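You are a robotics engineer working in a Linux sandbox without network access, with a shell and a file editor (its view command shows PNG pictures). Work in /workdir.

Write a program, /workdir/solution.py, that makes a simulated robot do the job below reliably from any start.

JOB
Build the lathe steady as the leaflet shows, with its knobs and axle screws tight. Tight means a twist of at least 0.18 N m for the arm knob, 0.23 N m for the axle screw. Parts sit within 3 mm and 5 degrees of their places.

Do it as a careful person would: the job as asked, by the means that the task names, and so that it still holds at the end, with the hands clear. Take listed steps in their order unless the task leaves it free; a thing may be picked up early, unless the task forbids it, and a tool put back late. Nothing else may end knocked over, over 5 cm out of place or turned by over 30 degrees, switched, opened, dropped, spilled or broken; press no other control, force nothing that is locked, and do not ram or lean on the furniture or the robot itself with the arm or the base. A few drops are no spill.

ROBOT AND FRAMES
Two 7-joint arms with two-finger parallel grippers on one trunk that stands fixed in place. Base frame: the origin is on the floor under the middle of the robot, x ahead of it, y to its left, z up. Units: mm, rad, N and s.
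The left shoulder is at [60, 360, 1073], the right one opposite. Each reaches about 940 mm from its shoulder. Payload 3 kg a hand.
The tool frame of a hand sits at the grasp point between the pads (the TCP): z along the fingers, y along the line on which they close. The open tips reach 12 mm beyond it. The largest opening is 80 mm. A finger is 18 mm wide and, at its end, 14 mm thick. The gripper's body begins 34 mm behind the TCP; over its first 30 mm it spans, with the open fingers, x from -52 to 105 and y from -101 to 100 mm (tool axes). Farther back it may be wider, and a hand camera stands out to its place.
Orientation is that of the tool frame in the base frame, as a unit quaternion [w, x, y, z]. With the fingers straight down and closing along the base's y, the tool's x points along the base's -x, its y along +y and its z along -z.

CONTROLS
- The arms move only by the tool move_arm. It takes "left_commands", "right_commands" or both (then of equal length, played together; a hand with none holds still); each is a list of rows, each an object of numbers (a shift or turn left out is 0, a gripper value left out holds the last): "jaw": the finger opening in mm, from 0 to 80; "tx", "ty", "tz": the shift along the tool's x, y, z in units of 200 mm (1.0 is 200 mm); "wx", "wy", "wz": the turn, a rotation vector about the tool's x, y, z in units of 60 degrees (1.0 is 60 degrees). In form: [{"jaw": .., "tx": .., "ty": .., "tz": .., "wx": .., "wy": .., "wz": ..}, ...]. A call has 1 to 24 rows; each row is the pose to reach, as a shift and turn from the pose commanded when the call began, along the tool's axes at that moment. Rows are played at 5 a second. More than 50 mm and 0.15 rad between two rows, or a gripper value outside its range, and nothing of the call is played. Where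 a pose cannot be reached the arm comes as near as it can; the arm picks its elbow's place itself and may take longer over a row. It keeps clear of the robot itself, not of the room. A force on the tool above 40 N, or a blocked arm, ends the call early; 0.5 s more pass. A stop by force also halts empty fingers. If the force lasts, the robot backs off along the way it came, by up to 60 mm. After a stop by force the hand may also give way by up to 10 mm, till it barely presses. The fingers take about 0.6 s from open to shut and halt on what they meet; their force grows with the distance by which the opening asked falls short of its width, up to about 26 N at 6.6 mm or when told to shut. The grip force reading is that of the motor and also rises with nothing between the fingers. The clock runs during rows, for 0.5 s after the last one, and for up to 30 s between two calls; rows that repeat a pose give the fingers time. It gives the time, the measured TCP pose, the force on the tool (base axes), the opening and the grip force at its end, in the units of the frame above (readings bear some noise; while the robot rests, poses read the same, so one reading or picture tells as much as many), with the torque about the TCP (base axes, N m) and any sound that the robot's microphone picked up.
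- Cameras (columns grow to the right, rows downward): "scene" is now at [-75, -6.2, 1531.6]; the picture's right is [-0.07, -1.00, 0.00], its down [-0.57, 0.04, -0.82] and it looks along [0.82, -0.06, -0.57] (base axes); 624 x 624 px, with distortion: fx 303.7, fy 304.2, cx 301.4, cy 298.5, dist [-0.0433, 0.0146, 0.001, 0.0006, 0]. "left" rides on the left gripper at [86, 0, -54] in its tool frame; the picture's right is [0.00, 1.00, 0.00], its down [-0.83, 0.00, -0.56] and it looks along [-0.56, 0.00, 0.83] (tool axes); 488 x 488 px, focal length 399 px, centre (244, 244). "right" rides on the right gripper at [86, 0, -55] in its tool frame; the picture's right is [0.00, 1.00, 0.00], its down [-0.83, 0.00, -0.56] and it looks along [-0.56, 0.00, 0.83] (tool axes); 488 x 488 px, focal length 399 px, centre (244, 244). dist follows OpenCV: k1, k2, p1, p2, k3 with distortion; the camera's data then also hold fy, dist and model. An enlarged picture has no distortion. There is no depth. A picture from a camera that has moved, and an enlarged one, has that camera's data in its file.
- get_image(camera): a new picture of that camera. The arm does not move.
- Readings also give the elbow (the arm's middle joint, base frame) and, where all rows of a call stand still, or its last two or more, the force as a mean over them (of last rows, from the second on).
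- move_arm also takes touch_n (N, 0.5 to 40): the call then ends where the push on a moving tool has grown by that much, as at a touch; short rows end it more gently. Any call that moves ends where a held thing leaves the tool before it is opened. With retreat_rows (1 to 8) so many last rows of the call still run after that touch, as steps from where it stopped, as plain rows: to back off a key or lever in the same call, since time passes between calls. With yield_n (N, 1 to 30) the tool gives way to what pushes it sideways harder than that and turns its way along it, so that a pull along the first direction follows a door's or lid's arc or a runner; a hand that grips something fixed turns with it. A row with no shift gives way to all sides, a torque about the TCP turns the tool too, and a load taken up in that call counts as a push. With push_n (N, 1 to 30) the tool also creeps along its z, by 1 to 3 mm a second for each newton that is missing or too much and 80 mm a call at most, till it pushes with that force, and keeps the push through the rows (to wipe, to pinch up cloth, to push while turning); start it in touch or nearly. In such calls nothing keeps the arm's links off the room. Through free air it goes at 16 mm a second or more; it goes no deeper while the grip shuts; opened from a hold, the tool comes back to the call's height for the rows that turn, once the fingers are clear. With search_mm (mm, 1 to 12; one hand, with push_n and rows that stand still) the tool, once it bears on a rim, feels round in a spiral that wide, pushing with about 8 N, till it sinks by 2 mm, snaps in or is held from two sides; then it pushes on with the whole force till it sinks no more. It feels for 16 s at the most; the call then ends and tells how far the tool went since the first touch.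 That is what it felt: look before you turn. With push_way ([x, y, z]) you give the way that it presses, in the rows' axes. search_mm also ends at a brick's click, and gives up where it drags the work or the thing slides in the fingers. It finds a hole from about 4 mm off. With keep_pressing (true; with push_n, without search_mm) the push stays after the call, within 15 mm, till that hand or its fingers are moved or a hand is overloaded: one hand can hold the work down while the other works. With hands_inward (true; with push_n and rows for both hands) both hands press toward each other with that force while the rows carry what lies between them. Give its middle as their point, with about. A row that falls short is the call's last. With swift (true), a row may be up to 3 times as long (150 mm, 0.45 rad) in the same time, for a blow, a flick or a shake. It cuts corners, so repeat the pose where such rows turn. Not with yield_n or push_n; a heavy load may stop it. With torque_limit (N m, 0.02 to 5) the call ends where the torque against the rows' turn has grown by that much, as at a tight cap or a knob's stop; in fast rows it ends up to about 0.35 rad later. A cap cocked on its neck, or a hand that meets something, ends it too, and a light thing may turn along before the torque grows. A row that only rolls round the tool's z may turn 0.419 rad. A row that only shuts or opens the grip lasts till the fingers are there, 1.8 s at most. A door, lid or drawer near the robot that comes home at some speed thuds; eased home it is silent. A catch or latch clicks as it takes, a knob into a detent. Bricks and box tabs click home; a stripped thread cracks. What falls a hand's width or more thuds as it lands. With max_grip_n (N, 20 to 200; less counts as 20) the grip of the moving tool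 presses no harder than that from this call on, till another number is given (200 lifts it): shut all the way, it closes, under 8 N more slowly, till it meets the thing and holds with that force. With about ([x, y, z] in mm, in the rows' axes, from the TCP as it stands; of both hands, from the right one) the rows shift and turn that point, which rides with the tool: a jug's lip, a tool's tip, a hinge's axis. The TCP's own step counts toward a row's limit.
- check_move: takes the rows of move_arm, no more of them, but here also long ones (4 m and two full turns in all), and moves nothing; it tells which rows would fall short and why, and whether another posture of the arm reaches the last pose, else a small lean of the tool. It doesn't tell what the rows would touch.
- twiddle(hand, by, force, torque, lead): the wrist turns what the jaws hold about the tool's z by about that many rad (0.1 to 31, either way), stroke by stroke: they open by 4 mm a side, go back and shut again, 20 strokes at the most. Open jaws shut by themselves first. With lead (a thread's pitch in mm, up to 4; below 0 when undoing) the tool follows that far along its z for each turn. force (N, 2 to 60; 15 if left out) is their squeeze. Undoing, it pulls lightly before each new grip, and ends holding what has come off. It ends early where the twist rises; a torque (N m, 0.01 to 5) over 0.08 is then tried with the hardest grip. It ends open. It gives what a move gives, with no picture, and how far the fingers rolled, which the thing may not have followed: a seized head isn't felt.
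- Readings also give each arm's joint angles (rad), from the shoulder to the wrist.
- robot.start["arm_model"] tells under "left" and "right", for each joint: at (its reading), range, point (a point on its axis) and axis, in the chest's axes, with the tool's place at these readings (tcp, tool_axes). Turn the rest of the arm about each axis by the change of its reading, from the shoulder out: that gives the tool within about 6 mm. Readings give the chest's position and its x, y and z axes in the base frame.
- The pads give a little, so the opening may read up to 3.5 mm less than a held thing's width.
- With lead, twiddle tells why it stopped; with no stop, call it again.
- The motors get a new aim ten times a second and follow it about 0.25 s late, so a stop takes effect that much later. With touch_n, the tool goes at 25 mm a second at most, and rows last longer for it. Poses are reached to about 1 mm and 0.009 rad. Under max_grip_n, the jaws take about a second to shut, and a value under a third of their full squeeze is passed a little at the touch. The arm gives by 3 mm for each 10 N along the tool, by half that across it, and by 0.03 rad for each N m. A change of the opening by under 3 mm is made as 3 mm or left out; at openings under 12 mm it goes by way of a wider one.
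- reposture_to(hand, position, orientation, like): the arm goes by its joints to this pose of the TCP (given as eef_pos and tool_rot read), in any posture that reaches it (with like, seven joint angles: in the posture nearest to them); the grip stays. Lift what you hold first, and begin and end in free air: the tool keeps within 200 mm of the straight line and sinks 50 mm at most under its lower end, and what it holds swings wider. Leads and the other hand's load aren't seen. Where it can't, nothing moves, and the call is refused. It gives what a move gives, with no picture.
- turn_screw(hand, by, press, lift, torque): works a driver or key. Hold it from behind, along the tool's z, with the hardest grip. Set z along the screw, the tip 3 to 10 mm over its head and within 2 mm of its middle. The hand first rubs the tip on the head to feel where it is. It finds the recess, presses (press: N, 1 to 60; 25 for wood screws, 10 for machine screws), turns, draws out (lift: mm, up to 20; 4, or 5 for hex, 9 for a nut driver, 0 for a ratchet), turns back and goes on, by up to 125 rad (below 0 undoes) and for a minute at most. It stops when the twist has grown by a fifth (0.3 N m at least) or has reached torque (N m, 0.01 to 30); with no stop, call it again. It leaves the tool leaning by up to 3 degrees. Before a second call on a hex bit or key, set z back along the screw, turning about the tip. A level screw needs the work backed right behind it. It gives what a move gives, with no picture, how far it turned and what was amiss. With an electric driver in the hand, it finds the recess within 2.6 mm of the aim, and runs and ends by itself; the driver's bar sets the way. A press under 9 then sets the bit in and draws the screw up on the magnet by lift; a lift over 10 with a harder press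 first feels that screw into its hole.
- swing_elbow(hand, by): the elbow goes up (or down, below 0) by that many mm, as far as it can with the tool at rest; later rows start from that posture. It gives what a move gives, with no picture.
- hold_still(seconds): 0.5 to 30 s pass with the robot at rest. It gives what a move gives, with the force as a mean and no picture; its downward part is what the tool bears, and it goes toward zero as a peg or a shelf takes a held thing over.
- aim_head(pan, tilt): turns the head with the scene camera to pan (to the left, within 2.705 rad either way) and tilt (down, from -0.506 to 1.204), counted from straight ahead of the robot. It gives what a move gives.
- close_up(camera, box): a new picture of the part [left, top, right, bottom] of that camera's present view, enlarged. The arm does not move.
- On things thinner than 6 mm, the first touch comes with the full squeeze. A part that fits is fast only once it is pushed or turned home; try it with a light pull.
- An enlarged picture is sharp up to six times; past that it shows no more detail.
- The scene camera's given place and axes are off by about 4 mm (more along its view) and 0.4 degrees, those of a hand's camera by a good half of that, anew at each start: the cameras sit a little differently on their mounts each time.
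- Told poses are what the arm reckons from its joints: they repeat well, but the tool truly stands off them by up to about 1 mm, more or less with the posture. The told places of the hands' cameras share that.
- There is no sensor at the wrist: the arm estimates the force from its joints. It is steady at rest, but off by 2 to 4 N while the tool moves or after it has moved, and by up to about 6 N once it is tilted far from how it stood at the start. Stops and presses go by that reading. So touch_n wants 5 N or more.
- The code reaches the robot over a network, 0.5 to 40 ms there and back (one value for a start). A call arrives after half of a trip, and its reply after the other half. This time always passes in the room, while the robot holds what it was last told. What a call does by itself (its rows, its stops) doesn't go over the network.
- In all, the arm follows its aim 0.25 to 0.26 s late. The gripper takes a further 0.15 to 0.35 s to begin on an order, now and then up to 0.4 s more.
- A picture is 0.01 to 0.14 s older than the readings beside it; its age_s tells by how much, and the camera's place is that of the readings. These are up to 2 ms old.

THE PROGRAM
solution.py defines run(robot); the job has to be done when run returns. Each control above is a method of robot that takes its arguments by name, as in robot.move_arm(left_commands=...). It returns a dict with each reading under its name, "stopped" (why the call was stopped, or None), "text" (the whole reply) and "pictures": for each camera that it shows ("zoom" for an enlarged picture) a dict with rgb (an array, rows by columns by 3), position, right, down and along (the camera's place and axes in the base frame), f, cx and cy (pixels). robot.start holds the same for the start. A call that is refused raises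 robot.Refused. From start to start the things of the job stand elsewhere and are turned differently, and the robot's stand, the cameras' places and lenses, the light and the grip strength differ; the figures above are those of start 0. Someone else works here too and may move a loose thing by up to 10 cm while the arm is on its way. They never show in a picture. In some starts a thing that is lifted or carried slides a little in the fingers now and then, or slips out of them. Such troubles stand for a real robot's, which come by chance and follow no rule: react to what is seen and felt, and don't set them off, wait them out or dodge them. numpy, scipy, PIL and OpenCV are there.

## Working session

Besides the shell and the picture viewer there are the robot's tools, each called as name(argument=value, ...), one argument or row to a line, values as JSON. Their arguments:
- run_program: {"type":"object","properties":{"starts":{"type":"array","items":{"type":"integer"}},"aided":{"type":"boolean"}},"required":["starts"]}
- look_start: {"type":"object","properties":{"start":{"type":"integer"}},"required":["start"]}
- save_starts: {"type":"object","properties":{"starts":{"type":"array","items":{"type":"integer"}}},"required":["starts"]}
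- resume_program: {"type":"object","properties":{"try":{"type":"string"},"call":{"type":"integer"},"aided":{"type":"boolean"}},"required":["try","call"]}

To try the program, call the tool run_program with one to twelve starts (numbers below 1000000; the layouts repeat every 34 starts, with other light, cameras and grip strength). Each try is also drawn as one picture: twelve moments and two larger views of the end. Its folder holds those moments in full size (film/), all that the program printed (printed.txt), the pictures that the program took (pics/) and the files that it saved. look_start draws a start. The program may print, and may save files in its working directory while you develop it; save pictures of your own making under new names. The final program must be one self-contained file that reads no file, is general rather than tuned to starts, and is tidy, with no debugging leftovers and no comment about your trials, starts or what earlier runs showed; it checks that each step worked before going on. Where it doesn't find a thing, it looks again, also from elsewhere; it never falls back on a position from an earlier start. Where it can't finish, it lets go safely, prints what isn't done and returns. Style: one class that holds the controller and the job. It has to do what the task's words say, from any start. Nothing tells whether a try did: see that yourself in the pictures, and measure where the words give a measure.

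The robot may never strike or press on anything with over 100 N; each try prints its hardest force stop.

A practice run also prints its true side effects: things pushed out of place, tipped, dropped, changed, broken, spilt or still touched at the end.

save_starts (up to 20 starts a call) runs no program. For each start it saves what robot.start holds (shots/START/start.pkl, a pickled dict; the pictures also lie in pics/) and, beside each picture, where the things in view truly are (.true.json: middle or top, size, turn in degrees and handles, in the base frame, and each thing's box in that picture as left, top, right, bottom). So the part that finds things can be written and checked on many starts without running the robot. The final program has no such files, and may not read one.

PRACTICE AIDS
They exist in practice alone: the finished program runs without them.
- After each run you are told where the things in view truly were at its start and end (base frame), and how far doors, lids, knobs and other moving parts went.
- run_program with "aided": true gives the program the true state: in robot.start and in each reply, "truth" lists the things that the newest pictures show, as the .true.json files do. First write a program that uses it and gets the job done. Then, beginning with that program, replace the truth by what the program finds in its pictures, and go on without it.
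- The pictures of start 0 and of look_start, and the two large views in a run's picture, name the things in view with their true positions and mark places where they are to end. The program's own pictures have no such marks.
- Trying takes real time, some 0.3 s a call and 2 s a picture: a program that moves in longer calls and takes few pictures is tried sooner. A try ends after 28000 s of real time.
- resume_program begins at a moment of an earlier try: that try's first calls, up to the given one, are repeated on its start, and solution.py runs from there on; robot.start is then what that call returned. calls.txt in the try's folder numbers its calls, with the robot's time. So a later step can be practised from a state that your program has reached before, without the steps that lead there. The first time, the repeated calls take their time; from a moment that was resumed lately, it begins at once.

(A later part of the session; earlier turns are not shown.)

```bash
cd /workdir; cat src/e_find.py
```

```text
# ---------------------------------------------------------------- finding things

def plan_view(shot, image, middle, span, step):
    """A square of the level through middle, seen from straight above (rows along x), and its points."""
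    ticks = np.arange(-span, span + 1, step)
    points = middle + np.stack([*np.meshgrid(ticks, ticks, indexing="ij"), np.zeros((len(ticks),) * 2)], -1)
    return sample(image, project(shot, points)), points


def find_ring(shot, layers, level):
    """The fit of the ring, which is sought as a bright band between a dark bore and a dark surround."""
    grey = cv2.GaussianBlur(shot.image.mean(-1), (0, 0), 1.5 * scale_at(shot, unproject(shot, shot.centre, level)))
    grey = np.minimum(grey, np.percentile(grey, 70))
    view, points = plan_view(shot, grey, unproject(shot, shot.centre, level + RING_TOP), 330, 3)
    radius = np.hypot(*np.meshgrid(*[np.arange(-141, 142, 3)] * 2))
    bands = [(radius > low) & (radius < high) for low, high in ((69, 122), (45, 62), (130, 142))]
    pattern = sum(weight * band / band.sum() for weight, band in zip((2, -1, -1), bands))
    centre = points.reshape(-1, 3)[cv2.filter2D(view, -1, pattern).argmax()] - UP * RING_TOP
    ring = fit([shot], [layer(MODELS["ring"].solids[0])], pose(centre), [8, 8, 5, 0, 0, 0], 10).pose
    bright = np.array([[x, y, RING_TOP] for x in (-132, -144) for y in np.linspace(-62, 62, 6)])
    dim = np.vstack([bright * [0, 1, 1] - [160, 0, 0], [[-130, 80, RING_TOP], [-130, -80, RING_TOP]],
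                     *[solid.cloud[4:] * 0.7 + solid.frame[:3, 3] * 0.3 for solid in MODELS["ring"].layers[1].solids]])
    frames = [ring @ level_pose((0, 0, 0), yaw) for yaw in deg(np.arange(0, 360, 2))]
    merit = [np.subtract(*[sample(grey, project(shot, apply(frame, spots))[None]).mean() for spots in (bright, dim)])
             for frame in frames]
    return max((fit([shot], layers, frames[(np.argmax(merit) + third) % 180], [3, 3, 4, 0, 0, 0.05], 5)
                for third in (0, 60, 120)), key=lambda found: found.match)


COUNTS = {"arm": 3, "foot": 1, "wheel": 3, "axle": 3, "screw": 3, "knob": 3, "washer": 3}
SLACK = 0.6
BARS, DISCS = ("arm", "foot"), ("washer", "wheel")
REST_TILTS = {"arm": [0], "foot": [0], "washer": [0, 90], "wheel": [0, 90], "knob": [0, 53, 90, 180],
              "axle": [0, 99], "screw": [80]}


def greenness(logs):
    return logs[..., 1] - (logs[..., 0] + logs[..., 2]) / 2


def tones(shot, ground, level):
    """Log colours, freed of exposure and cast so that the mat, which lies at `level`, reads zero."""
    logs = np.log(cv2.GaussianBlur(shot.image, (0, 0), 1) + 4)
    grid = np.stack(np.meshgrid(*[np.linspace(4, side - 5, 30) for side in shot.size]), -1)
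    points, colours = unproject(shot, grid, level), sample(logs, grid)
    heights = height_at(ground, points)
    usable = in_view(shot, points) & (np.abs(heights - level) < 35) & (greenness(colours) < 0.15)
    offsets = colours - np.where(np.abs(heights - level)[..., None] < 1, 0, [0.74, 0.65, 0.63])
    return logs - np.median(offsets[usable if usable.any() else ...].reshape(-1, 3), 0).astype(np.float32)


def likeness(kind, logs):
    """How well colours (see tones) suit a kind of part, from 0 to 1."""
    light, warmth, green = logs.mean(-1), logs[..., 0] - logs[..., 2], greenness(logs)
    if kind in ("knob", "screw"):
        dark = ramp(-light - 5 * green, 0.1, 0.7) if kind == "knob" else ramp(-light, 0.3, 2.0)
        return dark * (1 - ramp(warmth, 0.25, 0.5)) * (1 - ramp(green, 0.1, 0.2))
    if kind == "washer":
        return ramp(light - 2.5 * warmth, 0.25, 0.75) * (1 - ramp(green, 0.1, 0.2))
    if kind in BARS:
        return ramp(warmth, 0.2, 0.32) * (0.5 + 0.5 * ramp((green - 0.03 * warmth) * (1 if kind == "foot" else -1), -0.02, 0.02))
    return ramp(warmth, 0.3, 0.55) * (0.2 + 0.8 * ramp((green - 0.13 * warmth) * (1 if kind == "axle" else -1), -0.03, 0.03))


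def colour_share(kind, shots, frame):
    """How much of a part's place has the part's colour, in the picture where that is most."""
    solids = MODELS[kind].layers[-1].solids
    points = apply(frame, np.vstack([0.8 * skin(solid)[::3] + 0.2 * solid.frame[:3, 3] for solid in solids]))
    shares = [likeness(kind, sample(shot.tones, project(shot, points)[None])[0][in_sight(shot, points)]) for shot in shots]
    return float(max(share.sum() / max(len(share), 0.3 * len(points)) for share in shares))


def centred(kind, centre, rotation):
    return pose(centre - rotation @ MODELS[kind].middle, rotation)


def centre_of(thing):
    return apply(thing.pose, MODELS[thing.kind].middle)


def tilt_of(frame):
    return angle_between(frame[:3, 2], UP)


def terrain(heights):
    """A height map with a narrowed and a widened copy, which allow for errors beside steps."""
    return Bag(exact=heights, narrow=-widen(-heights, 2), wide=widen(heights, 2))


def lowered(kind, frame, ground):
    """The frame moved up or down till the part touches the ground."""
    return shifted(frame, -UP * headroom(ground.narrow, frame, MODELS[kind].skin))


def overhang(kind, frame, ground):
    """How far a part's middle lies outside the points that bear it."""
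    points = apply(frame, MODELS[kind].skin)
    borne = points[points[:, 2] - height_at(ground.wide, points) < 2, :2]
    if len(borne) < 2:
        return np.inf
    middle = apply(frame, MODELS[kind].middle)[:2]
    return max(0.0, -cv2.pointPolygonTest(cv2.convexHull((borne - middle).astype(np.float32)), (0, 0), True))


def attitudes(kind, tilts, step):
    """Rotations of a part with these tilts, about every so many degrees around."""
    found = []
    for tilt in tilts:
        span = 360 if tilt % 180 or kind in BARS else 60 if kind == "knob" else 1
        spin = turn(UP * deg(30 if kind == "knob" else 0))
        found += [turn(UP * yaw) @ turn([0, deg(tilt), 0]) @ spin for yaw in deg(np.arange(0, span, step))]
    return found


def levelled(kind, frame):
    """The frame turned to the nearest tilt that the part can have on level ground."""
    if kind in DISCS and frame[2, 2] < 0:
        frame = frame @ pose(2 * MODELS[kind].middle, turn([np.pi, 0, 0]))
    tilt = deg(min(REST_TILTS[kind], key=lambda rest: abs(deg(rest) - tilt_of(frame))))
    axis = heading(bearing(frame[:3, 2])) * np.sin(tilt) + UP * np.cos(tilt)
    return turned(frame, swing(frame[:3, 2], axis), apply(frame, MODELS[kind].middle))


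def grounded(kind, frame, shots, ground):
    """The frame moved along the line of sight till the part touches the ground."""
    ray = np.mean([shot.frame[:3, 3] for shot in shots], 0) - apply(frame, MODELS[kind].middle)
    frames = np.array([shifted(frame, ray / ray[2] * rise) for rise in np.arange(-14, 14.1, 1.0)])
    return lowered(kind, frames[np.abs(headroom(ground.narrow, frames, MODELS[kind].skin)).argmin()], ground)


def examine(kind, shots, frame, ground, reach):
    """Fits a loose part near a pose, as lying flat and as leaning, and gives the likelier with its merit."""
    shape, tip = MODELS[kind], 0.08 if kind in BARS else 0.3
    first = fit(shots, shape.layers, frame, [reach, reach, 2, tip, tip, 0.3], reach, shape.middle, SLACK)
    things = [Bag(kind=kind, pose=first.pose, flat=False, merit=0.0)]
    for flat, start in ((True, levelled(kind, first.pose)), (False, first.pose)) if first.match > 0.3 else ():
        doubt = [2, 2, 0.05, 0, 0, 0.1] if flat else [2, 2, 0.3, tip / 2, tip / 2, 0.1]
        found = fit(shots, shape.layers, grounded(kind, start, shots, ground), doubt, 2.5, shape.middle, SLACK)
        merit = found.match * min(1.0, found.seen / 25) * ramp(colour_share(kind, shots, found.pose), 0.05, 0.5)
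        merit -= 0.06 * (not flat) + 0.05 * min(4.0, overhang(kind, found.pose, ground))
        things.append(Bag(kind=kind, pose=found.pose, flat=flat, merit=float(merit)))
    return max(things, key=lambda thing: thing.merit)


def identify(kind, shots, centre, rotations, ground):
    """The best fit of a part around a place. If no given rotation serves well, other attitudes are tried."""
    def best(frames, *rivals):
        fits = [examine(kind, shots, lowered(kind, frame, ground), ground, 10 if kind in BARS else 6) for frame in frames]
        return max([*rivals, *fits], key=lambda thing: thing.merit)

    thing = best([centred(kind, centre, rotation) for rotation in rotations])
    if kind in (*BARS, "screw") and 0.2 < thing.merit < 0.9:
        length = thing.pose[:3, 2] * 8 if kind == "screw" else thing.pose[:3, 0] * 14
        thing = best([shifted(thing.pose, length * steps) for steps in (-2, -1, 1, 2)], thing)
    if thing.flat and thing.merit > (0.85 if kind in BARS else 0.68) or colour_share(kind, shots, thing.pose) < 0.15:
        return thing
    if kind in BARS:
        return best([turned(thing.pose, thing.pose[:3, axis] * tip, centre_of(thing))
                     for axis, tip in ((0, 0.3), (0, -0.3), (1, 0.1), (1, -0.1))], thing)
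    tilts = {"screw": (55, 85, 115), "axle": (45, 80, 115), "knob": (25, 55, 90)}.get(kind, (25, 55))
    return best([centred(kind, centre, rotation) for rotation in attitudes(kind, tilts, 45)], thing)


def stencil(kind, rotation, step):
    """A filter that answers to a part's outline as seen from above."""
    half = int((70 if kind in BARS else 32) / step)
    frame, body = centred(kind, np.zeros(3), rotation), np.zeros((2 * half + 1,) * 2, np.uint8)
    for solid in MODELS[kind].solids:
        paint(body, apply(frame, solid.cloud)[:, 1::-1] / step + half)
    around = cv2.dilate(body, np.ones((7, 7), np.uint8)).astype(np.float32) - body
    if kind in DISCS and rotation[2, 2] > 0.9:
        cv2.circle(body, (half, half), int((3 if kind == "washer" else 10) / step), 0, -1)
    return (body / body.sum() - around / around.sum()).astype(np.float32)


def mosaic(shots, level):
    """The tones of pictures that were taken from one place, as seen from above on a level."""
    middle = np.mean([unproject(shot, (shot.size - 1) / 2, level) for shot in shots], 0)
    view = None
    for shot in shots:
        colours, points = plan_view(shot, shot.tones, middle, 250, 2)
        seen = in_view(shot, points, -4)
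        view = view or Bag(tones=colours, points=points, seen=seen, step=2, eye=shot.frame[:3, 3])
        view.tones[seen], view.seen = colours[seen], view.seen | seen
    return view


def footprint(solids, view, margin):
    """The mask of solids in a view from above."""
    mask, level = np.zeros(view.seen.shape, np.uint8), view.points[0, 0, 2]
    for solid in solids:
        points = view.eye + (solid.cloud - view.eye) * (level - view.eye[2]) / (solid.cloud[:, 2:] - view.eye[2])
        paint(mask, (points - view.points[0, 0])[:, 1::-1] / view.step)
    return widen(mask, int(np.ceil(margin / view.step))) > 0


def sightings(kind, view, ground, known, count):
    """Places that look like a part: (strength, centre, likely rotations). `known` solids are left out."""
    rotations = attitudes(kind, REST_TILTS[kind], 10 if kind in BARS else 15)
    rise = height_at(ground.wide, view.points) - view.points[..., 2]
    vacant = view.seen & ~footprint(known, view, 2) & (rise > -25)
    evidence = (likeness(kind, view.tones) * vacant).astype(np.float32)
    answers = np.array([cv2.filter2D(evidence, -1, stencil(kind, rotation, view.step)) for rotation in rotations])
    best = answers.max(0) * (vacant & (rise < 60))
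    for _ in range(count):
        peak = np.unravel_index(best.argmax(), best.shape)
        order = np.argsort(-answers[(slice(None), *peak)])
        chosen = [*order[:2], *[index for index in order if rotations[index][2, 2] > 0.9][:1]]
        centre = view.points[peak]
        lift = height_at(ground.narrow, centre) + (6 if kind == "screw" else MODELS[kind].middle[2]) - centre[2]
        yield best[peak], centre + (view.eye - centre) * lift / (view.eye - centre)[2], [rotations[i] for i in set(chosen)]
        best[np.linalg.norm(view.points - centre, axis=-1) < (40 if kind in BARS else 14)] = 0


def facing(shots, point):
    """The shots that show some of the surroundings of a point."""
    return [shot for shot in shots if (np.abs(project(shot, point) - shot.size / 2) < shot.size / 2 + 25).all()]


def overlap(first, second):
    """Whether two fits claim the same room."""
    near = np.linalg.norm(centre_of(first) - centre_of(second))
    return near < (25 if first.kind in BARS else 7 if "screw" in (first.kind, second.kind) else 15)


def find_parts(kind, wanted, shots, views, ground, known):
    """The best `wanted` loose parts of a kind."""
    found, tried = [], []
    places = [place for view in views for place in sightings(kind, view, ground, known, wanted + 3)]
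    for strength, centre, rotations in sorted(places, key=lambda place: -place[0]):
        if strength < 0.08 or len(tried) > wanted + 8 or sum(thing.merit > 0.5 for thing in found) >= wanted:
            break
        spots = tried + [centre_of(thing) for thing in found if thing.merit > 0.5]
        if all(np.hypot(*(centre - spot)[:2]) > 8 for spot in spots) and facing(shots, centre):
            tried.append(centre)
            thing = identify(kind, facing(shots, centre), centre, rotations, ground)
            if thing.merit > max([0.3] + [other.merit for other in found if overlap(thing, other)]):
                found = [other for other in found if not overlap(thing, other)] + [thing]
    return sorted(found, key=lambda thing: -thing.merit)[:wanted]


def cloth_solids(view):
    """Blocks that stand for a green cloth in a view from above."""
    green = cv2.erode((view.seen & (greenness(view.tones) > 0.2) & (likeness("axle", view.tones) < 0.1)).astype(np.uint8),
                      np.ones((5, 5), np.uint8))
    return [block(14, 14, 0, point[2] + 15, point[:2]) for point in view.points[::4, ::4][green[::4, ::4] > 0]]


def bench_heights(board):
    """Height map of the bench with the board, the leaflet that leans behind it and the planks beside that."""
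    leaflet = [block(200, 760, 0, 50 + 1.7 * depth, (292 + depth, 0)) for depth in range(0, 160, 10)]
    planks = [block(200, 220, 0, 25, (262, y)) for y in (-555, 555)]
    solids = [block(900, 1350, -50, -BOARD_TOP, (255, 0)), block(310, 800, -BOARD_TOP, 0), *MODELS["board"].solids[1:]]
    return build_up(np.zeros(MAP_SIZE, np.float32), [placed(board, solid) for solid in solids + leaflet + planks])


def solids_of(things):
    return [placed(thing.pose, solid) for thing in things for solid in MODELS[thing.kind].solids]
```

```bash
cd /workdir; cat src/f_plan.py; cat collect.py
```

```text
# ---------------------------------------------------------------- ways to hold a part

# width: between the pads; span: the stretch of the part's height that the pads may bear on, of which they need `least`;
# tcp: its height in a straight grip; twins: turns about z that leave the part alike; tilt: the most (degrees) between
# fingers and axis; entry: the height over its seat at which the part meets its peg or hole; drop: a fall that it takes.
HOLDS = {
    "foot": Bag(width=28.0, span=(5, 29), least=8, tcp=21.0, twins=2, tilt=36, entry=16.0, drop=2.0),
    "arm": Bag(width=28.0, span=(0.5, 11.5), least=3.5, tcp=16.7, twins=1, tilt=28, entry=28.0, drop=2.0),
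    "washer": Bag(width=26.0, span=(0.5, 8.5), least=3.5, tcp=13.5, twins=24, tilt=55, entry=16.0, drop=3.0),
    "knob": Bag(width=28.5, span=(10, 21), least=5, tcp=19.0, twins=6, tilt=136, entry=7.0, drop=0.8),
    "axle": Bag(width=12.0, span=(12, 29), least=7, tcp=27.0, twins=24, tilt=136, entry=6.0, drop=0.8),
    "wheel": Bag(width=38.0, span=(2.5, 15.5), least=5, tcp=17.0, twins=24, tilt=55, entry=19.0, drop=3.0),
    "screw": Bag(width=5.7, span=(7, 34), least=9, tcp=28.0, twins=24, tilt=118, entry=35.5, drop=3.0),
}
FINGERS_DOWN = np.diag([-1.0, 1.0, -1.0])
CLEARANCES = ((4, 16, 0.0), (2, 12, 0.7), (1, 8, 2.0), (0, 5, 5.0))  # free margin, extra opening, cost


def make_grip(rotation, anchor, spot, width, cost, family, direct=False, rise=0.0):
    """A grip: `part` is the part's pose in the tool frame, with its point `anchor` at a spot (x, z) of the pads.

    With a direct grip the part can be mounted, and is let go `rise` above its seat.
    """
    part = pose(np.array([spot[0], 0, spot[1]]) - rotation @ anchor, rotation)
    return Bag(part=part, tool=inverse(part), width=width, cost=cost, family=family, direct=direct, rise=rise)


def bearing_length(kind, grip, anchor, spin):
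    """The length on which the pads bear on the part, or zero if a wider piece of it is in the hand's way."""
    hold, points = HOLDS[kind], apply(grip.part, MODELS[kind].skin)
    beside = (np.abs(points[:, 1]) > grip.width / 2 + 0.6) & (np.abs(points[:, 0]) < 9.8) & (points[:, 2] < 12.8)
    if beside.any() or points[:, 2].min() < -31:
        return 0.0
    lengths = []
    for x in (-5.7, 5.7) if kind == "knob" and not spin else (anchor[0],):
        line = apply(grip.part, np.linspace([x, 0, hold.span[0]], [x, 0, hold.span[1]], 40))
        lengths.append(((np.abs(line[:, 0]) < 8.3) & (line[:, 2] > -4.5) & (line[:, 2] < 11)).mean() * np.ptp(hold.span))
    return min(lengths)


def grips_across(kind):
    """Grips that close across the part's axis."""
    hold, found = HOLDS[kind], []
    middle = np.mean(hold.span)
    anchors = {"arm": [(x, 0, middle) for x in (0, -16, 16)], "foot": [(x, 0, middle) for x in (0, -20, 20)],
               "screw": [(0, 0, middle + z) for z in (0, -2, 2)]}.get(kind, [(0, 0, middle)])
    for tilt, spin, anchor in product(range(-135, 136, 9), {"arm": (0, 180), "knob": (0, 30)}.get(kind, (0,)), anchors):
        if abs(tilt) > hold.tilt:
            continue
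        rotation = turn([0, deg(tilt), 0]) @ FINGERS_DOWN @ turn(UP * deg(spin))
        depths = (3.5, 6, 7.8, 9.5, 11, 12.5) if tilt else hold.tcp - middle + np.array([0, 1.5, 3, 5, 8])
        for spot in product((0,) if kind in BARS else (0, -3, 3, -6, 6), depths):
            grip = make_grip(rotation, anchor, spot, 31.6 if spin == 30 else hold.width, 0.0, (tilt, spin))
            length = bearing_length(kind, grip, anchor, spin)
            if length < hold.least:
                continue
            grip.cost = 4 * hold.least / length + 0.1 * abs(spot[0]) + 0.03 * abs(anchor[0]) + 0.5 * (spin == 30)
            if kind == "screw":
                depth = min(9.0, apply(grip.tool, fingers(0, 0, 99))[:, 2].min() - 1.3)
                grip.direct, grip.rise = depth > 5.5 and 25 < abs(tilt) < 65, hold.entry - depth
                grip.cost += (0.3 * (9 - depth) + 1.5 * (tilt < 0)) * grip.direct
            else:
                grip.direct = not tilt and not spot[0] and spin != 30
                grip.cost += 0.1 * spot[1] * grip.direct
            found.append(grip)
    return found


def grips_along(kind):
    """Grips that close on the two ends of a lying part."""
    shape = MODELS[kind]
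    return [make_grip(turn([deg(skew), 0, 0]), shape.middle, spot, shape.height, 8 + 0.2 * abs(spot[0]) + 0.2 * spot[1], (skew, 1))
            for skew in (*range(70, 111, 10), *range(-110, -69, 10)) for spot in product((0, -4, 4), (5, 6.5, 8))]


@cache
def grips(kind, direct=False):
    found = grips_across(kind) + (grips_along(kind) if kind in ("screw", "axle") else [])
    return [grip for grip in found if grip.direct or not direct]


def ring_grips():
    """Grips on the ring's band, with one finger in the bore."""
    return [make_grip(FINGERS_DOWN @ turn(UP * (side * np.pi / 2 - a)), heading(a) * 96, (0, 18), 58.0, 0.0, (a, side))
            for a in deg(np.arange(-135, 136, 15)) for side in (1, -1)]


def twins(kind, frame):
    """The poses in which a part looks as it does in this one. Round parts start with their y axis level."""
    count = HOLDS[kind].twins if kind in HOLDS else 1
    if count == 24 and tilt_of(frame) > 0.02:
        frame = pose(frame[:3, 3], turn(UP * bearing(frame[:3, 2])) @ turn([0, tilt_of(frame), 0]))
    return np.array([frame @ level_pose((0, 0, 0), 2 * np.pi * index / count) for index in range(count)])


def nearest_twin(kind, frame, like):
    """The twin of a part's pose that is turned least against another pose."""
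    if kind in DISCS and frame[:3, 2] @ like[:3, 2] < 0:
        frame = frame @ pose(2 * MODELS[kind].middle, turn([np.pi, 0, 0]))
    count, own = HOLDS[kind].twins, frame[:3, :3].T @ like[:3, :3]
    spin = np.arctan2(own[1, 0] - own[0, 1], own[0, 0] + own[1, 1])
    return frame @ level_pose((0, 0, 0), spin if count == 24 else spin - wrap(spin, 2 * np.pi / count))


# ---------------------------------------------------------------- planning

def margins(heights):
    """A height map widened by each margin that the planner asks about."""
    return {margin: widen(heights, margin) for margin in (0, 1, 2, 4, 7)}


def tightness(room, tools, width):
    """The cost of the lack of room around tool poses, and the opening that the fingers can have there."""
    cost, opening = np.full(len(tools), np.inf), np.zeros(len(tools))
    left = np.flatnonzero((headroom(room[0], tools, fingers(width, width + 5, 99)) > 0.7)
                          & (headroom(room[7], tools, HAND_CORNERS) > 3))
    for margin, extra, price in CLEARANCES:
        wide = min(80.0, width + extra)
        clear = headroom(room[margin], tools[left], fingers(width, wide)) > 0.7
        cost[left[clear]], opening[left[clear]], left = price, wide, left[~clear]
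    clear = np.isfinite(cost)
    spare = headroom(room[7], tools[clear], HAND)
    cost[clear] += np.where(spare > 3, 1.5 * ramp(-spare, -12, -3), np.inf)
    return cost, opening


def stances(hand, frames, choices, room, rise=None, bias=None):
    """For each grip that has room at one of a part's twin poses, the best way: cost, tool pose and opening.

    rise lifts the part (by default by the grip's own rise); bias adds a cost for tool poses.
    """
    if not choices:
        return {}
    tools = frames[None] @ np.array([grip.tool for grip in choices])[:, None]
    tools[..., 2, 3] += np.array([[grip.rise] for grip in choices]) if rise is None else rise
    which, _ = usable = np.nonzero((np.abs(tools[..., 2, 1]) < 0.36) & (tools[..., 2, 2] < -0.3))
    tools, widths = tools[usable], np.array([grip.width for grip in choices])[which]
    cost = (strain(hand, tools) * 3 + 0.2 * np.abs(posture(hand, tools)[2] + 0.4) + 8 * np.abs(tools[:, 2, 1])
            + 3 * (1 + tools[:, 2, 2]) + (bias(tools) if bias else 0))
    openings = np.zeros(len(tools))
    for width in np.unique(widths):
        group = np.isfinite(cost) & (widths == width)
        price, openings[group] = tightness(room, tools[group], float(width))
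        cost[group] += price
    best = {}
    for index in np.argsort(cost)[:np.isfinite(cost).sum()]:
        grip = choices[which[index]]
        best.setdefault(id(grip), Bag(hand=hand, grip=grip, tool=tools[index], opening=openings[index], cost=cost[index]))
    return best


def pairings(picks, puts):
    """Plans made of a pick and a put with the same grip."""
    return [Bag(pick=pick, put=puts[key], cost=pick.cost + pick.grip.cost + puts[key].cost)
            for key, pick in picks.items() if key in puts]


def cheapest(plans):
    return min(plans, key=lambda plan: plan.cost, default=None)


def varied(picks, each=4):
    """The best few picks of each family of grips."""
    families = {}
    for key, pick in sorted(picks.items(), key=lambda item: item[1].cost + item[1].grip.cost):
        families.setdefault(pick.grip.family, []).append((key, pick))
    return {key: pick for members in families.values() for key, pick in members[:each] + members[each::5]}


def resting_places(kind, tilt, board, heights, rank):
    """Poses in which a part can lie on level, free ground, in the order given by rank(middles)."""
    grid = [(x, y, 0) for x in (-178, -141, *range(-120, 101, 30)) for y in range(-480, 481, 25)]
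    spots, wide, narrow, found = apply(board, grid), widen(heights, 7), -widen(-heights, 3), []
    for rotation in attitudes(kind, [tilt], 30):
        points = (MODELS[kind].skin - MODELS[kind].middle) @ rotation.T
        tops = height_at(wide, spots[:, None] + points).max(1)
        floors = height_at(narrow, spots[:, None] + points[points[:, 2] < points[:, 2].min() + 3]).min(1)
        for spot, top in zip(spots[tops - floors < 1], tops[tops - floors < 1]):
            if abs(top - board[2, 3]) < BOARD_TOP + 1:
                found.append(centred(kind, np.r_[spot[:2], top - points[:, 2].min()], rotation))
    ranks = rank(np.array([apply(frame, MODELS[kind].middle) for frame in found]).reshape(-1, 3))
    return [found[index] for index in np.argsort(ranks)[:np.isfinite(ranks).sum()]]


def plan_setting_down(kind, picks, rests, room, sequel):
    """The best way to take a part to one of the rests. sequel(rest) is the cost of going on from there."""
    plans = []
    for rest in rests[:900]:
        frames = twins(kind, rest)
        plan = cheapest(plan for hand, own in picks.items() for plan in pairings(
            own, stances(hand, frames, [pick.grip for pick in own.values()], room, HOLDS[kind].drop)))
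        if plan:
            plan.cost += sequel(rest)
            plans += [plan] if np.isfinite(plan.cost) else []
        if len(plans) >= (16 if kind in ("screw", *BARS) else 8):
            break
    return cheapest(plans)


def seat_of(kind, index, fitted):
    """Where a part belongs, in the ring's frame. What sits on an arm's inner end follows that arm."""
    if kind == "foot":
        return level_pose([-134, 0, RING_TOP], np.pi / 2)
    stud = level_pose(heading(STUDS[index]) * STUD_RADIUS, STUDS[index])
    arm = stud @ pose([-SLOT, 0, RING_TOP])
    if kind in ("arm", "washer", "knob"):
        return {"arm": arm, "washer": shifted(stud, UP * 30), "knob": shifted(stud, UP * 39)}[kind]
    return fitted.get(("arm", index), arm) @ pose([HOLE, 0, {"axle": 6, "wheel": 17, "screw": 0.5}[kind]])


def ring_places(ring, home, board):
    """Poses close to the ring's first one in which every seat is within reach of a hand: (cost, pose), best first."""
    found = []
    for x, y, yaw in product(range(-45, 46, 5), range(-45, 46, 5), range(-27, 28, 3)):
        frame = level_pose(home[:3, 3] + [x, y, 0], bearing(home[:3, 0]) + deg(yaw))
        studs = apply(frame, [heading(a) * STUD_RADIUS for a in STUDS])
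        moved = max(np.linalg.norm(apply(frame, point) - apply(home, point)) for point in ((0, 0, 0), (-12.5, 0, 0)))
        if moved > 47.5 or apply(inverse(board), studs)[:, 0].min() < -148:
            continue
        left, right = (np.hypot(*(studs - SHOULDERS[hand])[:, :2].T) for hand in HANDS)
        inner = np.hypot(*(frame[:3, 3] - SHOULDERS["right"])[:2]) + STUD_RADIUS - SLOT + HOLE
        cost = np.minimum(ramp(left, 765, 800) ** 2 * 6 + 99 * (left > 792), 3 + ramp(right, 765, 800) ** 2 * 6 + 99 * (right > 792))
        away = np.linalg.norm(frame[:3, 3] - ring[:3, 3]) / 60 + abs(wrap(bearing(frame[:3, 0]) - bearing(ring[:3, 0])))
        found.append((cost.sum() + 6 * ramp(inner, 765, 800) ** 2 + away, frame))
    return sorted(found, key=lambda place: place[0])
import pickle
class Builder:
    def __init__(self, robot):
        self.robot, self.state = robot, robot.start
        self.mount = {h: inverse(self.tool(h)) @ self.told(robot.start["pictures"][h]) for h in HANDS}
        self.data=[]
    @staticmethod
    def told(picture):
        left, _, right = np.linalg.svd(np.c_[picture["right"], picture["down"], picture["along"]])
        return pose(picture["position"], left @ right)
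    def call(self, control, **arguments):
        reply = getattr(self.robot, control)(**arguments)
        if "left_eef_pos" in reply: self.state = reply
        return reply
    def tool(self, hand):
        return pose(self.state[hand + "_eef_pos"], Rotation.from_quat(np.roll(self.state[hand + "_tool_rot"], -1)).as_matrix())
    def play(self, hand, frames, jaw=None, **options):
        for first in range(0, len(frames), 24):
            rows = []
            for step in inverse(self.tool(hand)) @ np.array(frames[first:first + 24]):
                values = np.r_[step[:3, 3] / 200, turn_vector(step[:3, :3]) / deg(60)]
                rows.append(dict(zip(("tx", "ty", "tz", "wx", "wy", "wz"), values.tolist())))
                if jaw is not None: rows[-1]["jaw"] = float(jaw)
            r=self.call("move_arm", **{hand + "_commands": rows}, **options)
            if r["stopped"]: print(r['stopped']); return r['stopped']
    def go(self,hand,T,jaw=None):
        self.play(hand,list(sweep(hand,self.tool(hand),T,self.state[hand+'_joint angles'][6])[4::4]),jaw)
        e=inverse(self.tool(hand))@T
        if np.linalg.norm(e[:3,3])>3: print('miss',hand,T[:3,3],e[:3,3])
    def grab(self,hand,tag,box=None):
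        r=self.call('close_up',camera=hand,box=box) if box else self.call('get_image',camera=hand)
        p=r['pictures']['zoom' if box else hand]
        self.data.append(dict(tag=tag,hand=hand,box=box,p=p,tool=self.tool(hand),jaw=self.state[hand+'_gripper_width'],truth=r.get('truth'),q=self.state[hand+'_joint angles']))
        rgb=np.asarray(p['rgb'])
        return Bag(frame=self.told(p),f=p['f'],centre=np.array([p['cx'],p['cy']])-0.5,image=rgb.astype(np.float32),size=np.array(rgb.shape[1::-1]),free=np.ones(rgb.shape[:2],np.uint8))
    def above(self,hand,p):
        return pose(p,np.array([[0,-1,0],[-1,0,0],[0,0,-1.]]))@inverse(self.mount[hand])
    def survey(self,hand,ys):
        for y in ys:
            self.go(hand,self.above(hand,[self.ring[0,3]-80,self.ring[1,3]+12+y,1210]))
            for t in (0,174):
                for l in (70,244): self.grab(hand,'view%d'%y,[l,t,l+174,t+174])
    def calibrate(self,hand):
        c=self.ring[:3,3]; out=c-SHOULDERS[hand]; az=bearing(out); c=c-heading(az)*max(0,np.hypot(*out[:2])-750)
        s=-SIDES[hand]
        for tag,z,yaw,jaw in (('far',190,-90,80),('near',80,-90,20),('near',80,90,20),('far',190,90,80)):
            self.go(hand,tool_pose(c+UP*z,az+s*deg(yaw)),jaw); self.play(hand,[self.tool(hand)]*2); self.grab(hand,tag)
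def run(robot):
    s=Builder(robot)
    s.go('left',tool_pose([500,420,1040],0))
    s.go('right',s.above('right',[690,-100,1210]))
    sh=s.grab('right','first'); sh.free[345:,:112]=0; sh.free[345:,376:]=0
    f=find_ring(sh,MODELS['ring'].layers,749); s.ring=f.pose; print(f.pose[:3,3].round(1),round(np.degrees(bearing(f.pose[:3,0])),1),round(f.match,2))
    s.survey('right',(-520,-325,-130)); s.calibrate('right'); s.go('right',tool_pose([500,-420,1040],0))
    s.calibrate('left'); s.survey('left',(65,260,455))
    pickle.dump(dict(data=s.data,mount=s.mount,ring=s.ring),open('data.pkl','wb'))
```

```bash
cd /workdir; cat det.py dat2.py dev.py par.sh t5.py mk.sh last.sh
```

```text
exec(open('/workdir/dat2.py').read())
COL={'arm':(255,0,255),'foot':(0,255,255),'wheel':(0,255,0),'knob':(255,255,0),'axle':(0,0,255),'screw':(255,0,0),'washer':(255,0,0)}
def scene(n):
    S=base(n); t0=time.time(); G=terrain(S.ground); S.G=G
    views=[mosaic(g,S.board[2,3]+6) for g in S.stations]; S.views=views
    known=[placed(S.board,s) for s in MODELS['board'].solids[1:]]+solids_of([S.key])+solids_of([S.ring])[1:]; S.things=[]; S.times={}
    for kind,c in COUNTS.items():
        t=time.time(); S.things+=find_parts(kind,c,S.tiles,views,G,known+solids_of(S.things)); S.times[kind]=round(time.time()-t,1)
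    return S
def crop(S,t,size=150):
    c=centre_of(t); s=min(facing(S.tiles,c),key=lambda s:np.abs(project(s,c)-244).max()); p=project(s,c); r=(75 if t.kind in BARS else 32)*scale_at(s,c)
    k=size/2/r; A=np.array([[k,0,size/2-k*p[0]],[0,k,size/2-k*p[1]]]); im=cv2.warpAffine(s.image.astype(np.uint8),A,(size,size))
    P,N,D=outline(s,MODELS[t.kind].layers,t.pose,4)
    for u in project(s,apply(t.pose,P)):
        x,y=np.round(A@[*u,1]).astype(int)
        if 0<=x<size and 0<=y<size: im[y,x]=COL[t.kind]
    cv2.putText(im,'%.2f %d%s'%(t.merit,round(np.degrees(tilt_of(t.pose))),'' if t.flat else '*'),(2,12),0,.42,(255,0,255),1); return im
if __name__=='__main__':
  ims=[]
  for n in [int(a) for a in sys.argv[1:]] or STARTS:
    S=scene(n); print('---',n,len(S.things),S.times)
    pickle.dump(Bag(board=S.board,ring=S.ring,key=S.key,things=S.things),open(f'/workdir/pics/scene{n}.pkl','wb'))
    for k in COUNTS:
        out=[]; T=[t for t in S.things if t.kind==k]
        for t in T:
            c=centre_of(t); u=min([u for u in S.truth if K.get(u['name'])==k],key=lambda u:np.linalg.norm(u['centre']-c)); e=np.linalg.norm(u['centre']-c); dt=np.degrees(tilt_of(t.pose))-u['tilt']
            bad=e>2.5 or abs(dt)>4 or (k=='arm' and abs(wrap(bearing(t.pose[:3,0])-deg(u['yaw'])))>.05)
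            if e>30 and k in('knob','screw'): bad=False
            if bad or t.merit<.5: out.append('%.2f [e%.1f tilt %d%+.0f flat%d %s]'%(t.merit,e,u['tilt'],dt,t.flat,c.round()))
        if out or len(T)<COUNTS[k]: print('  ',k,*out,'MISSING' if len(T)<COUNTS[k] else '')
        if k not in BARS: ims+=[crop(S,t,125) for t in T]+[np.zeros((9,9,3),np.uint8)]*(COUNTS[k]-len(T))
  sheet(ims,15)
# survey data as independent tiles: base(n) -> stations (lists of tiles), board, ring, maps
exec(open('/workdir/dat.py').read())
import os
K={'steady foot':'foot','slotted arm':'arm','clamp washer':'washer','brass axle':'axle','steady wheel':'wheel','arm knob':'knob','axle screw':'screw'}
def base(n):
    f=f'/workdir/pics/tiles{n}.pkl'
    if not os.path.exists(f):
        shots,truth,D=data(n); stations={}; rings=[]
        for h in HANDS:
            fits=[]
            for s in [s for s in shots if s.hand==h and s.tag=='far']:
                s.frame=s.tool@M0; F=D['ring']
                for r in (8,2): f1=fit([s],MODELS['ring'].layers,F,[4,4,4,.01,.01,.01],r); F=f1.pose
                fits.append(f1)
            c=calibrate(fits,M0); rings.append(c.ring)
            for d in D['data']:
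                if d['hand']==h and d['tag'].startswith('view'):
                    s=mk([d]); s.frame=s.tool@c.mount; s.image=s.image.astype(np.uint8); stations.setdefault(d['tag'],[]).append(s)
        stations=sorted(stations.values(),key=lambda g:g[0].frame[1,3]); ring=level_pose(rings[0][:3,3]/2+rings[1][:3,3]/2,bearing(rings[0][:3,0]))
        tiles=[s for g in stations for s in g]; L=MODELS['board'].layers
        for s in tiles: s.image=s.image.astype(np.float32)
        B=fit(tiles,L,ring@level_pose([-12.5,0,0],np.pi/2),[8,8,0,0,0,.02],8,slack=SLACK).pose; R=ring
        for s in tiles: s.image=s.image.astype(np.uint8)
        pickle.dump((stations,truth,B,R),open(f,'wb'))
    stations,truth,B,R=pickle.load(open(f,'rb'))
    R=Bag(kind='ring',pose=R); key=Bag(kind='key',pose=B@level_pose([108,-291,2],np.pi/2))
    ground=build_up(bench_heights(B),solids_of([R])); screen=build_up(ground,solids_of([key])); tiles=[s for g in stations for s in g]
    for s in tiles: s.image=s.image.astype(np.float32); s.screen=screen; s.blinds=[]; s.tones=tones(s,ground,B[2,3])
    return Bag(stations=stations,tiles=tiles,truth=truth,board=B,ring=R,key=key,ground=ground,screen=screen)
import json, glob, sys, os
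from PIL import Image
for f in sorted(glob.glob('/workdir/src/[a-g]_*.py')): exec(compile(open(f).read(),f,'exec'))
def load(f,fingers=True):
    p=json.load(open(f[:-4]+'.json')); rgb=np.array(Image.open(f).convert('RGB'))
    A=np.c_[p['right'],p['down'],p['along']]; U,_,V=np.linalg.svd(A)
    s=Bag(frame=pose(p['position'],U@V),f=p['f'],centre=np.array([p['cx'],p['cy']])-0.5,image=rgb.astype(np.float32),size=np.array(rgb.shape[1::-1]),free=np.ones(rgb.shape[:2],np.uint8),screen=None,rgb=rgb,name=f)
    if fingers and 'zoom' not in f: s.free[345:,:112]=0; s.free[345:,385:]=0
    return s
def draw(shot,layers,frame,im=None,k=1,col=(255,0,255),cover=()):
    if im is None: im=cv2.resize(np.ascontiguousarray(shot.image.astype(np.uint8)),None,fx=k,fy=k,interpolation=cv2.INTER_CUBIC)
    P,N,D=outline(shot,layers,frame,3)
    for u in project(shot,apply(frame,P)):
        x,y=np.round((u+0.5)*k-0.5).astype(int); im[y:y+1+(k>1),x:x+1+(k>1)]=col
    return im
def sheet(ims,cols,out='/workdir/pics/m.png'):
    h=max(i.shape[0] for i in ims); w=max(i.shape[1] for i in ims); rows=-(-len(ims)//cols)
    M=np.zeros((rows*h,cols*w,3),np.uint8)
    for k,i in enumerate(ims): M[k//cols*h:k//cols*h+i.shape[0],k%cols*w:k%cols*w+i.shape[1]]=i
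    Image.fromarray(M).save(out)
#!/bin/bash
# run det.py in two halves
python3 det.py 11 12 13 14 > /tmp/a.txt 2>&1 & 
sleep 1; sed 's#sheet(ims,15)#sheet(ims,15,"/workdir/pics/m2.png")#' det.py > /tmp/det2.py; python3 /tmp/det2.py 15 16 17 4 > /tmp/b.txt 2>&1; wait
cat /tmp/a.txt /tmp/b.txt; python3 mont.py pics/m.png 1 pics/m.png pics/m2.png
exec(open('/workdir/dev.py').read())
import time,pickle
np.set_printoptions(precision=2,suppress=True,linewidth=200)
for k in HOLDS:
    t=time.time(); G=grips(k); D=grips(k,True); print(k,len(G),len(D),'%.1fs'%(time.time()-t),len(MODELS[k].skin))
    for g in sorted(D,key=lambda g:g.cost)[:14 if k=='screw' else 3]: print('    ',g.family,g.tool[:3,3],'cost %.2f rise %.1f'%(g.cost,g.rise))
print(len(HAND),len(fingers(28,44)),len(fingers(28,33,99)))
for n in (12,11,4):
    S=pickle.load(open(f'/workdir/pics/scene{n}.pkl','rb')); t=time.time()
    P=ring_places(S.ring.pose,S.ring.pose,S.board); print(n,time.time()-t,len(P))
    for c,F in P[:3]:
        st=apply(F,[heading(a)*104 for a in STUDS]); print('  %.2f'%c,F[:3,3]-S.ring.pose[:3,3],np.degrees(bearing(F[:3,0])).round(),[np.hypot(*(st-SHOULDERS[h])[:,:2].T).round() for h in HANDS])
cat src/a_geo.py src/b_models.py src/c_fit.py xb.py ${1:-exp.py} > solution.py
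d=$(ls -d runs/* | sort | tail -1); echo $d; cat $d/log.txt | cut -c1-${1:-420}
```

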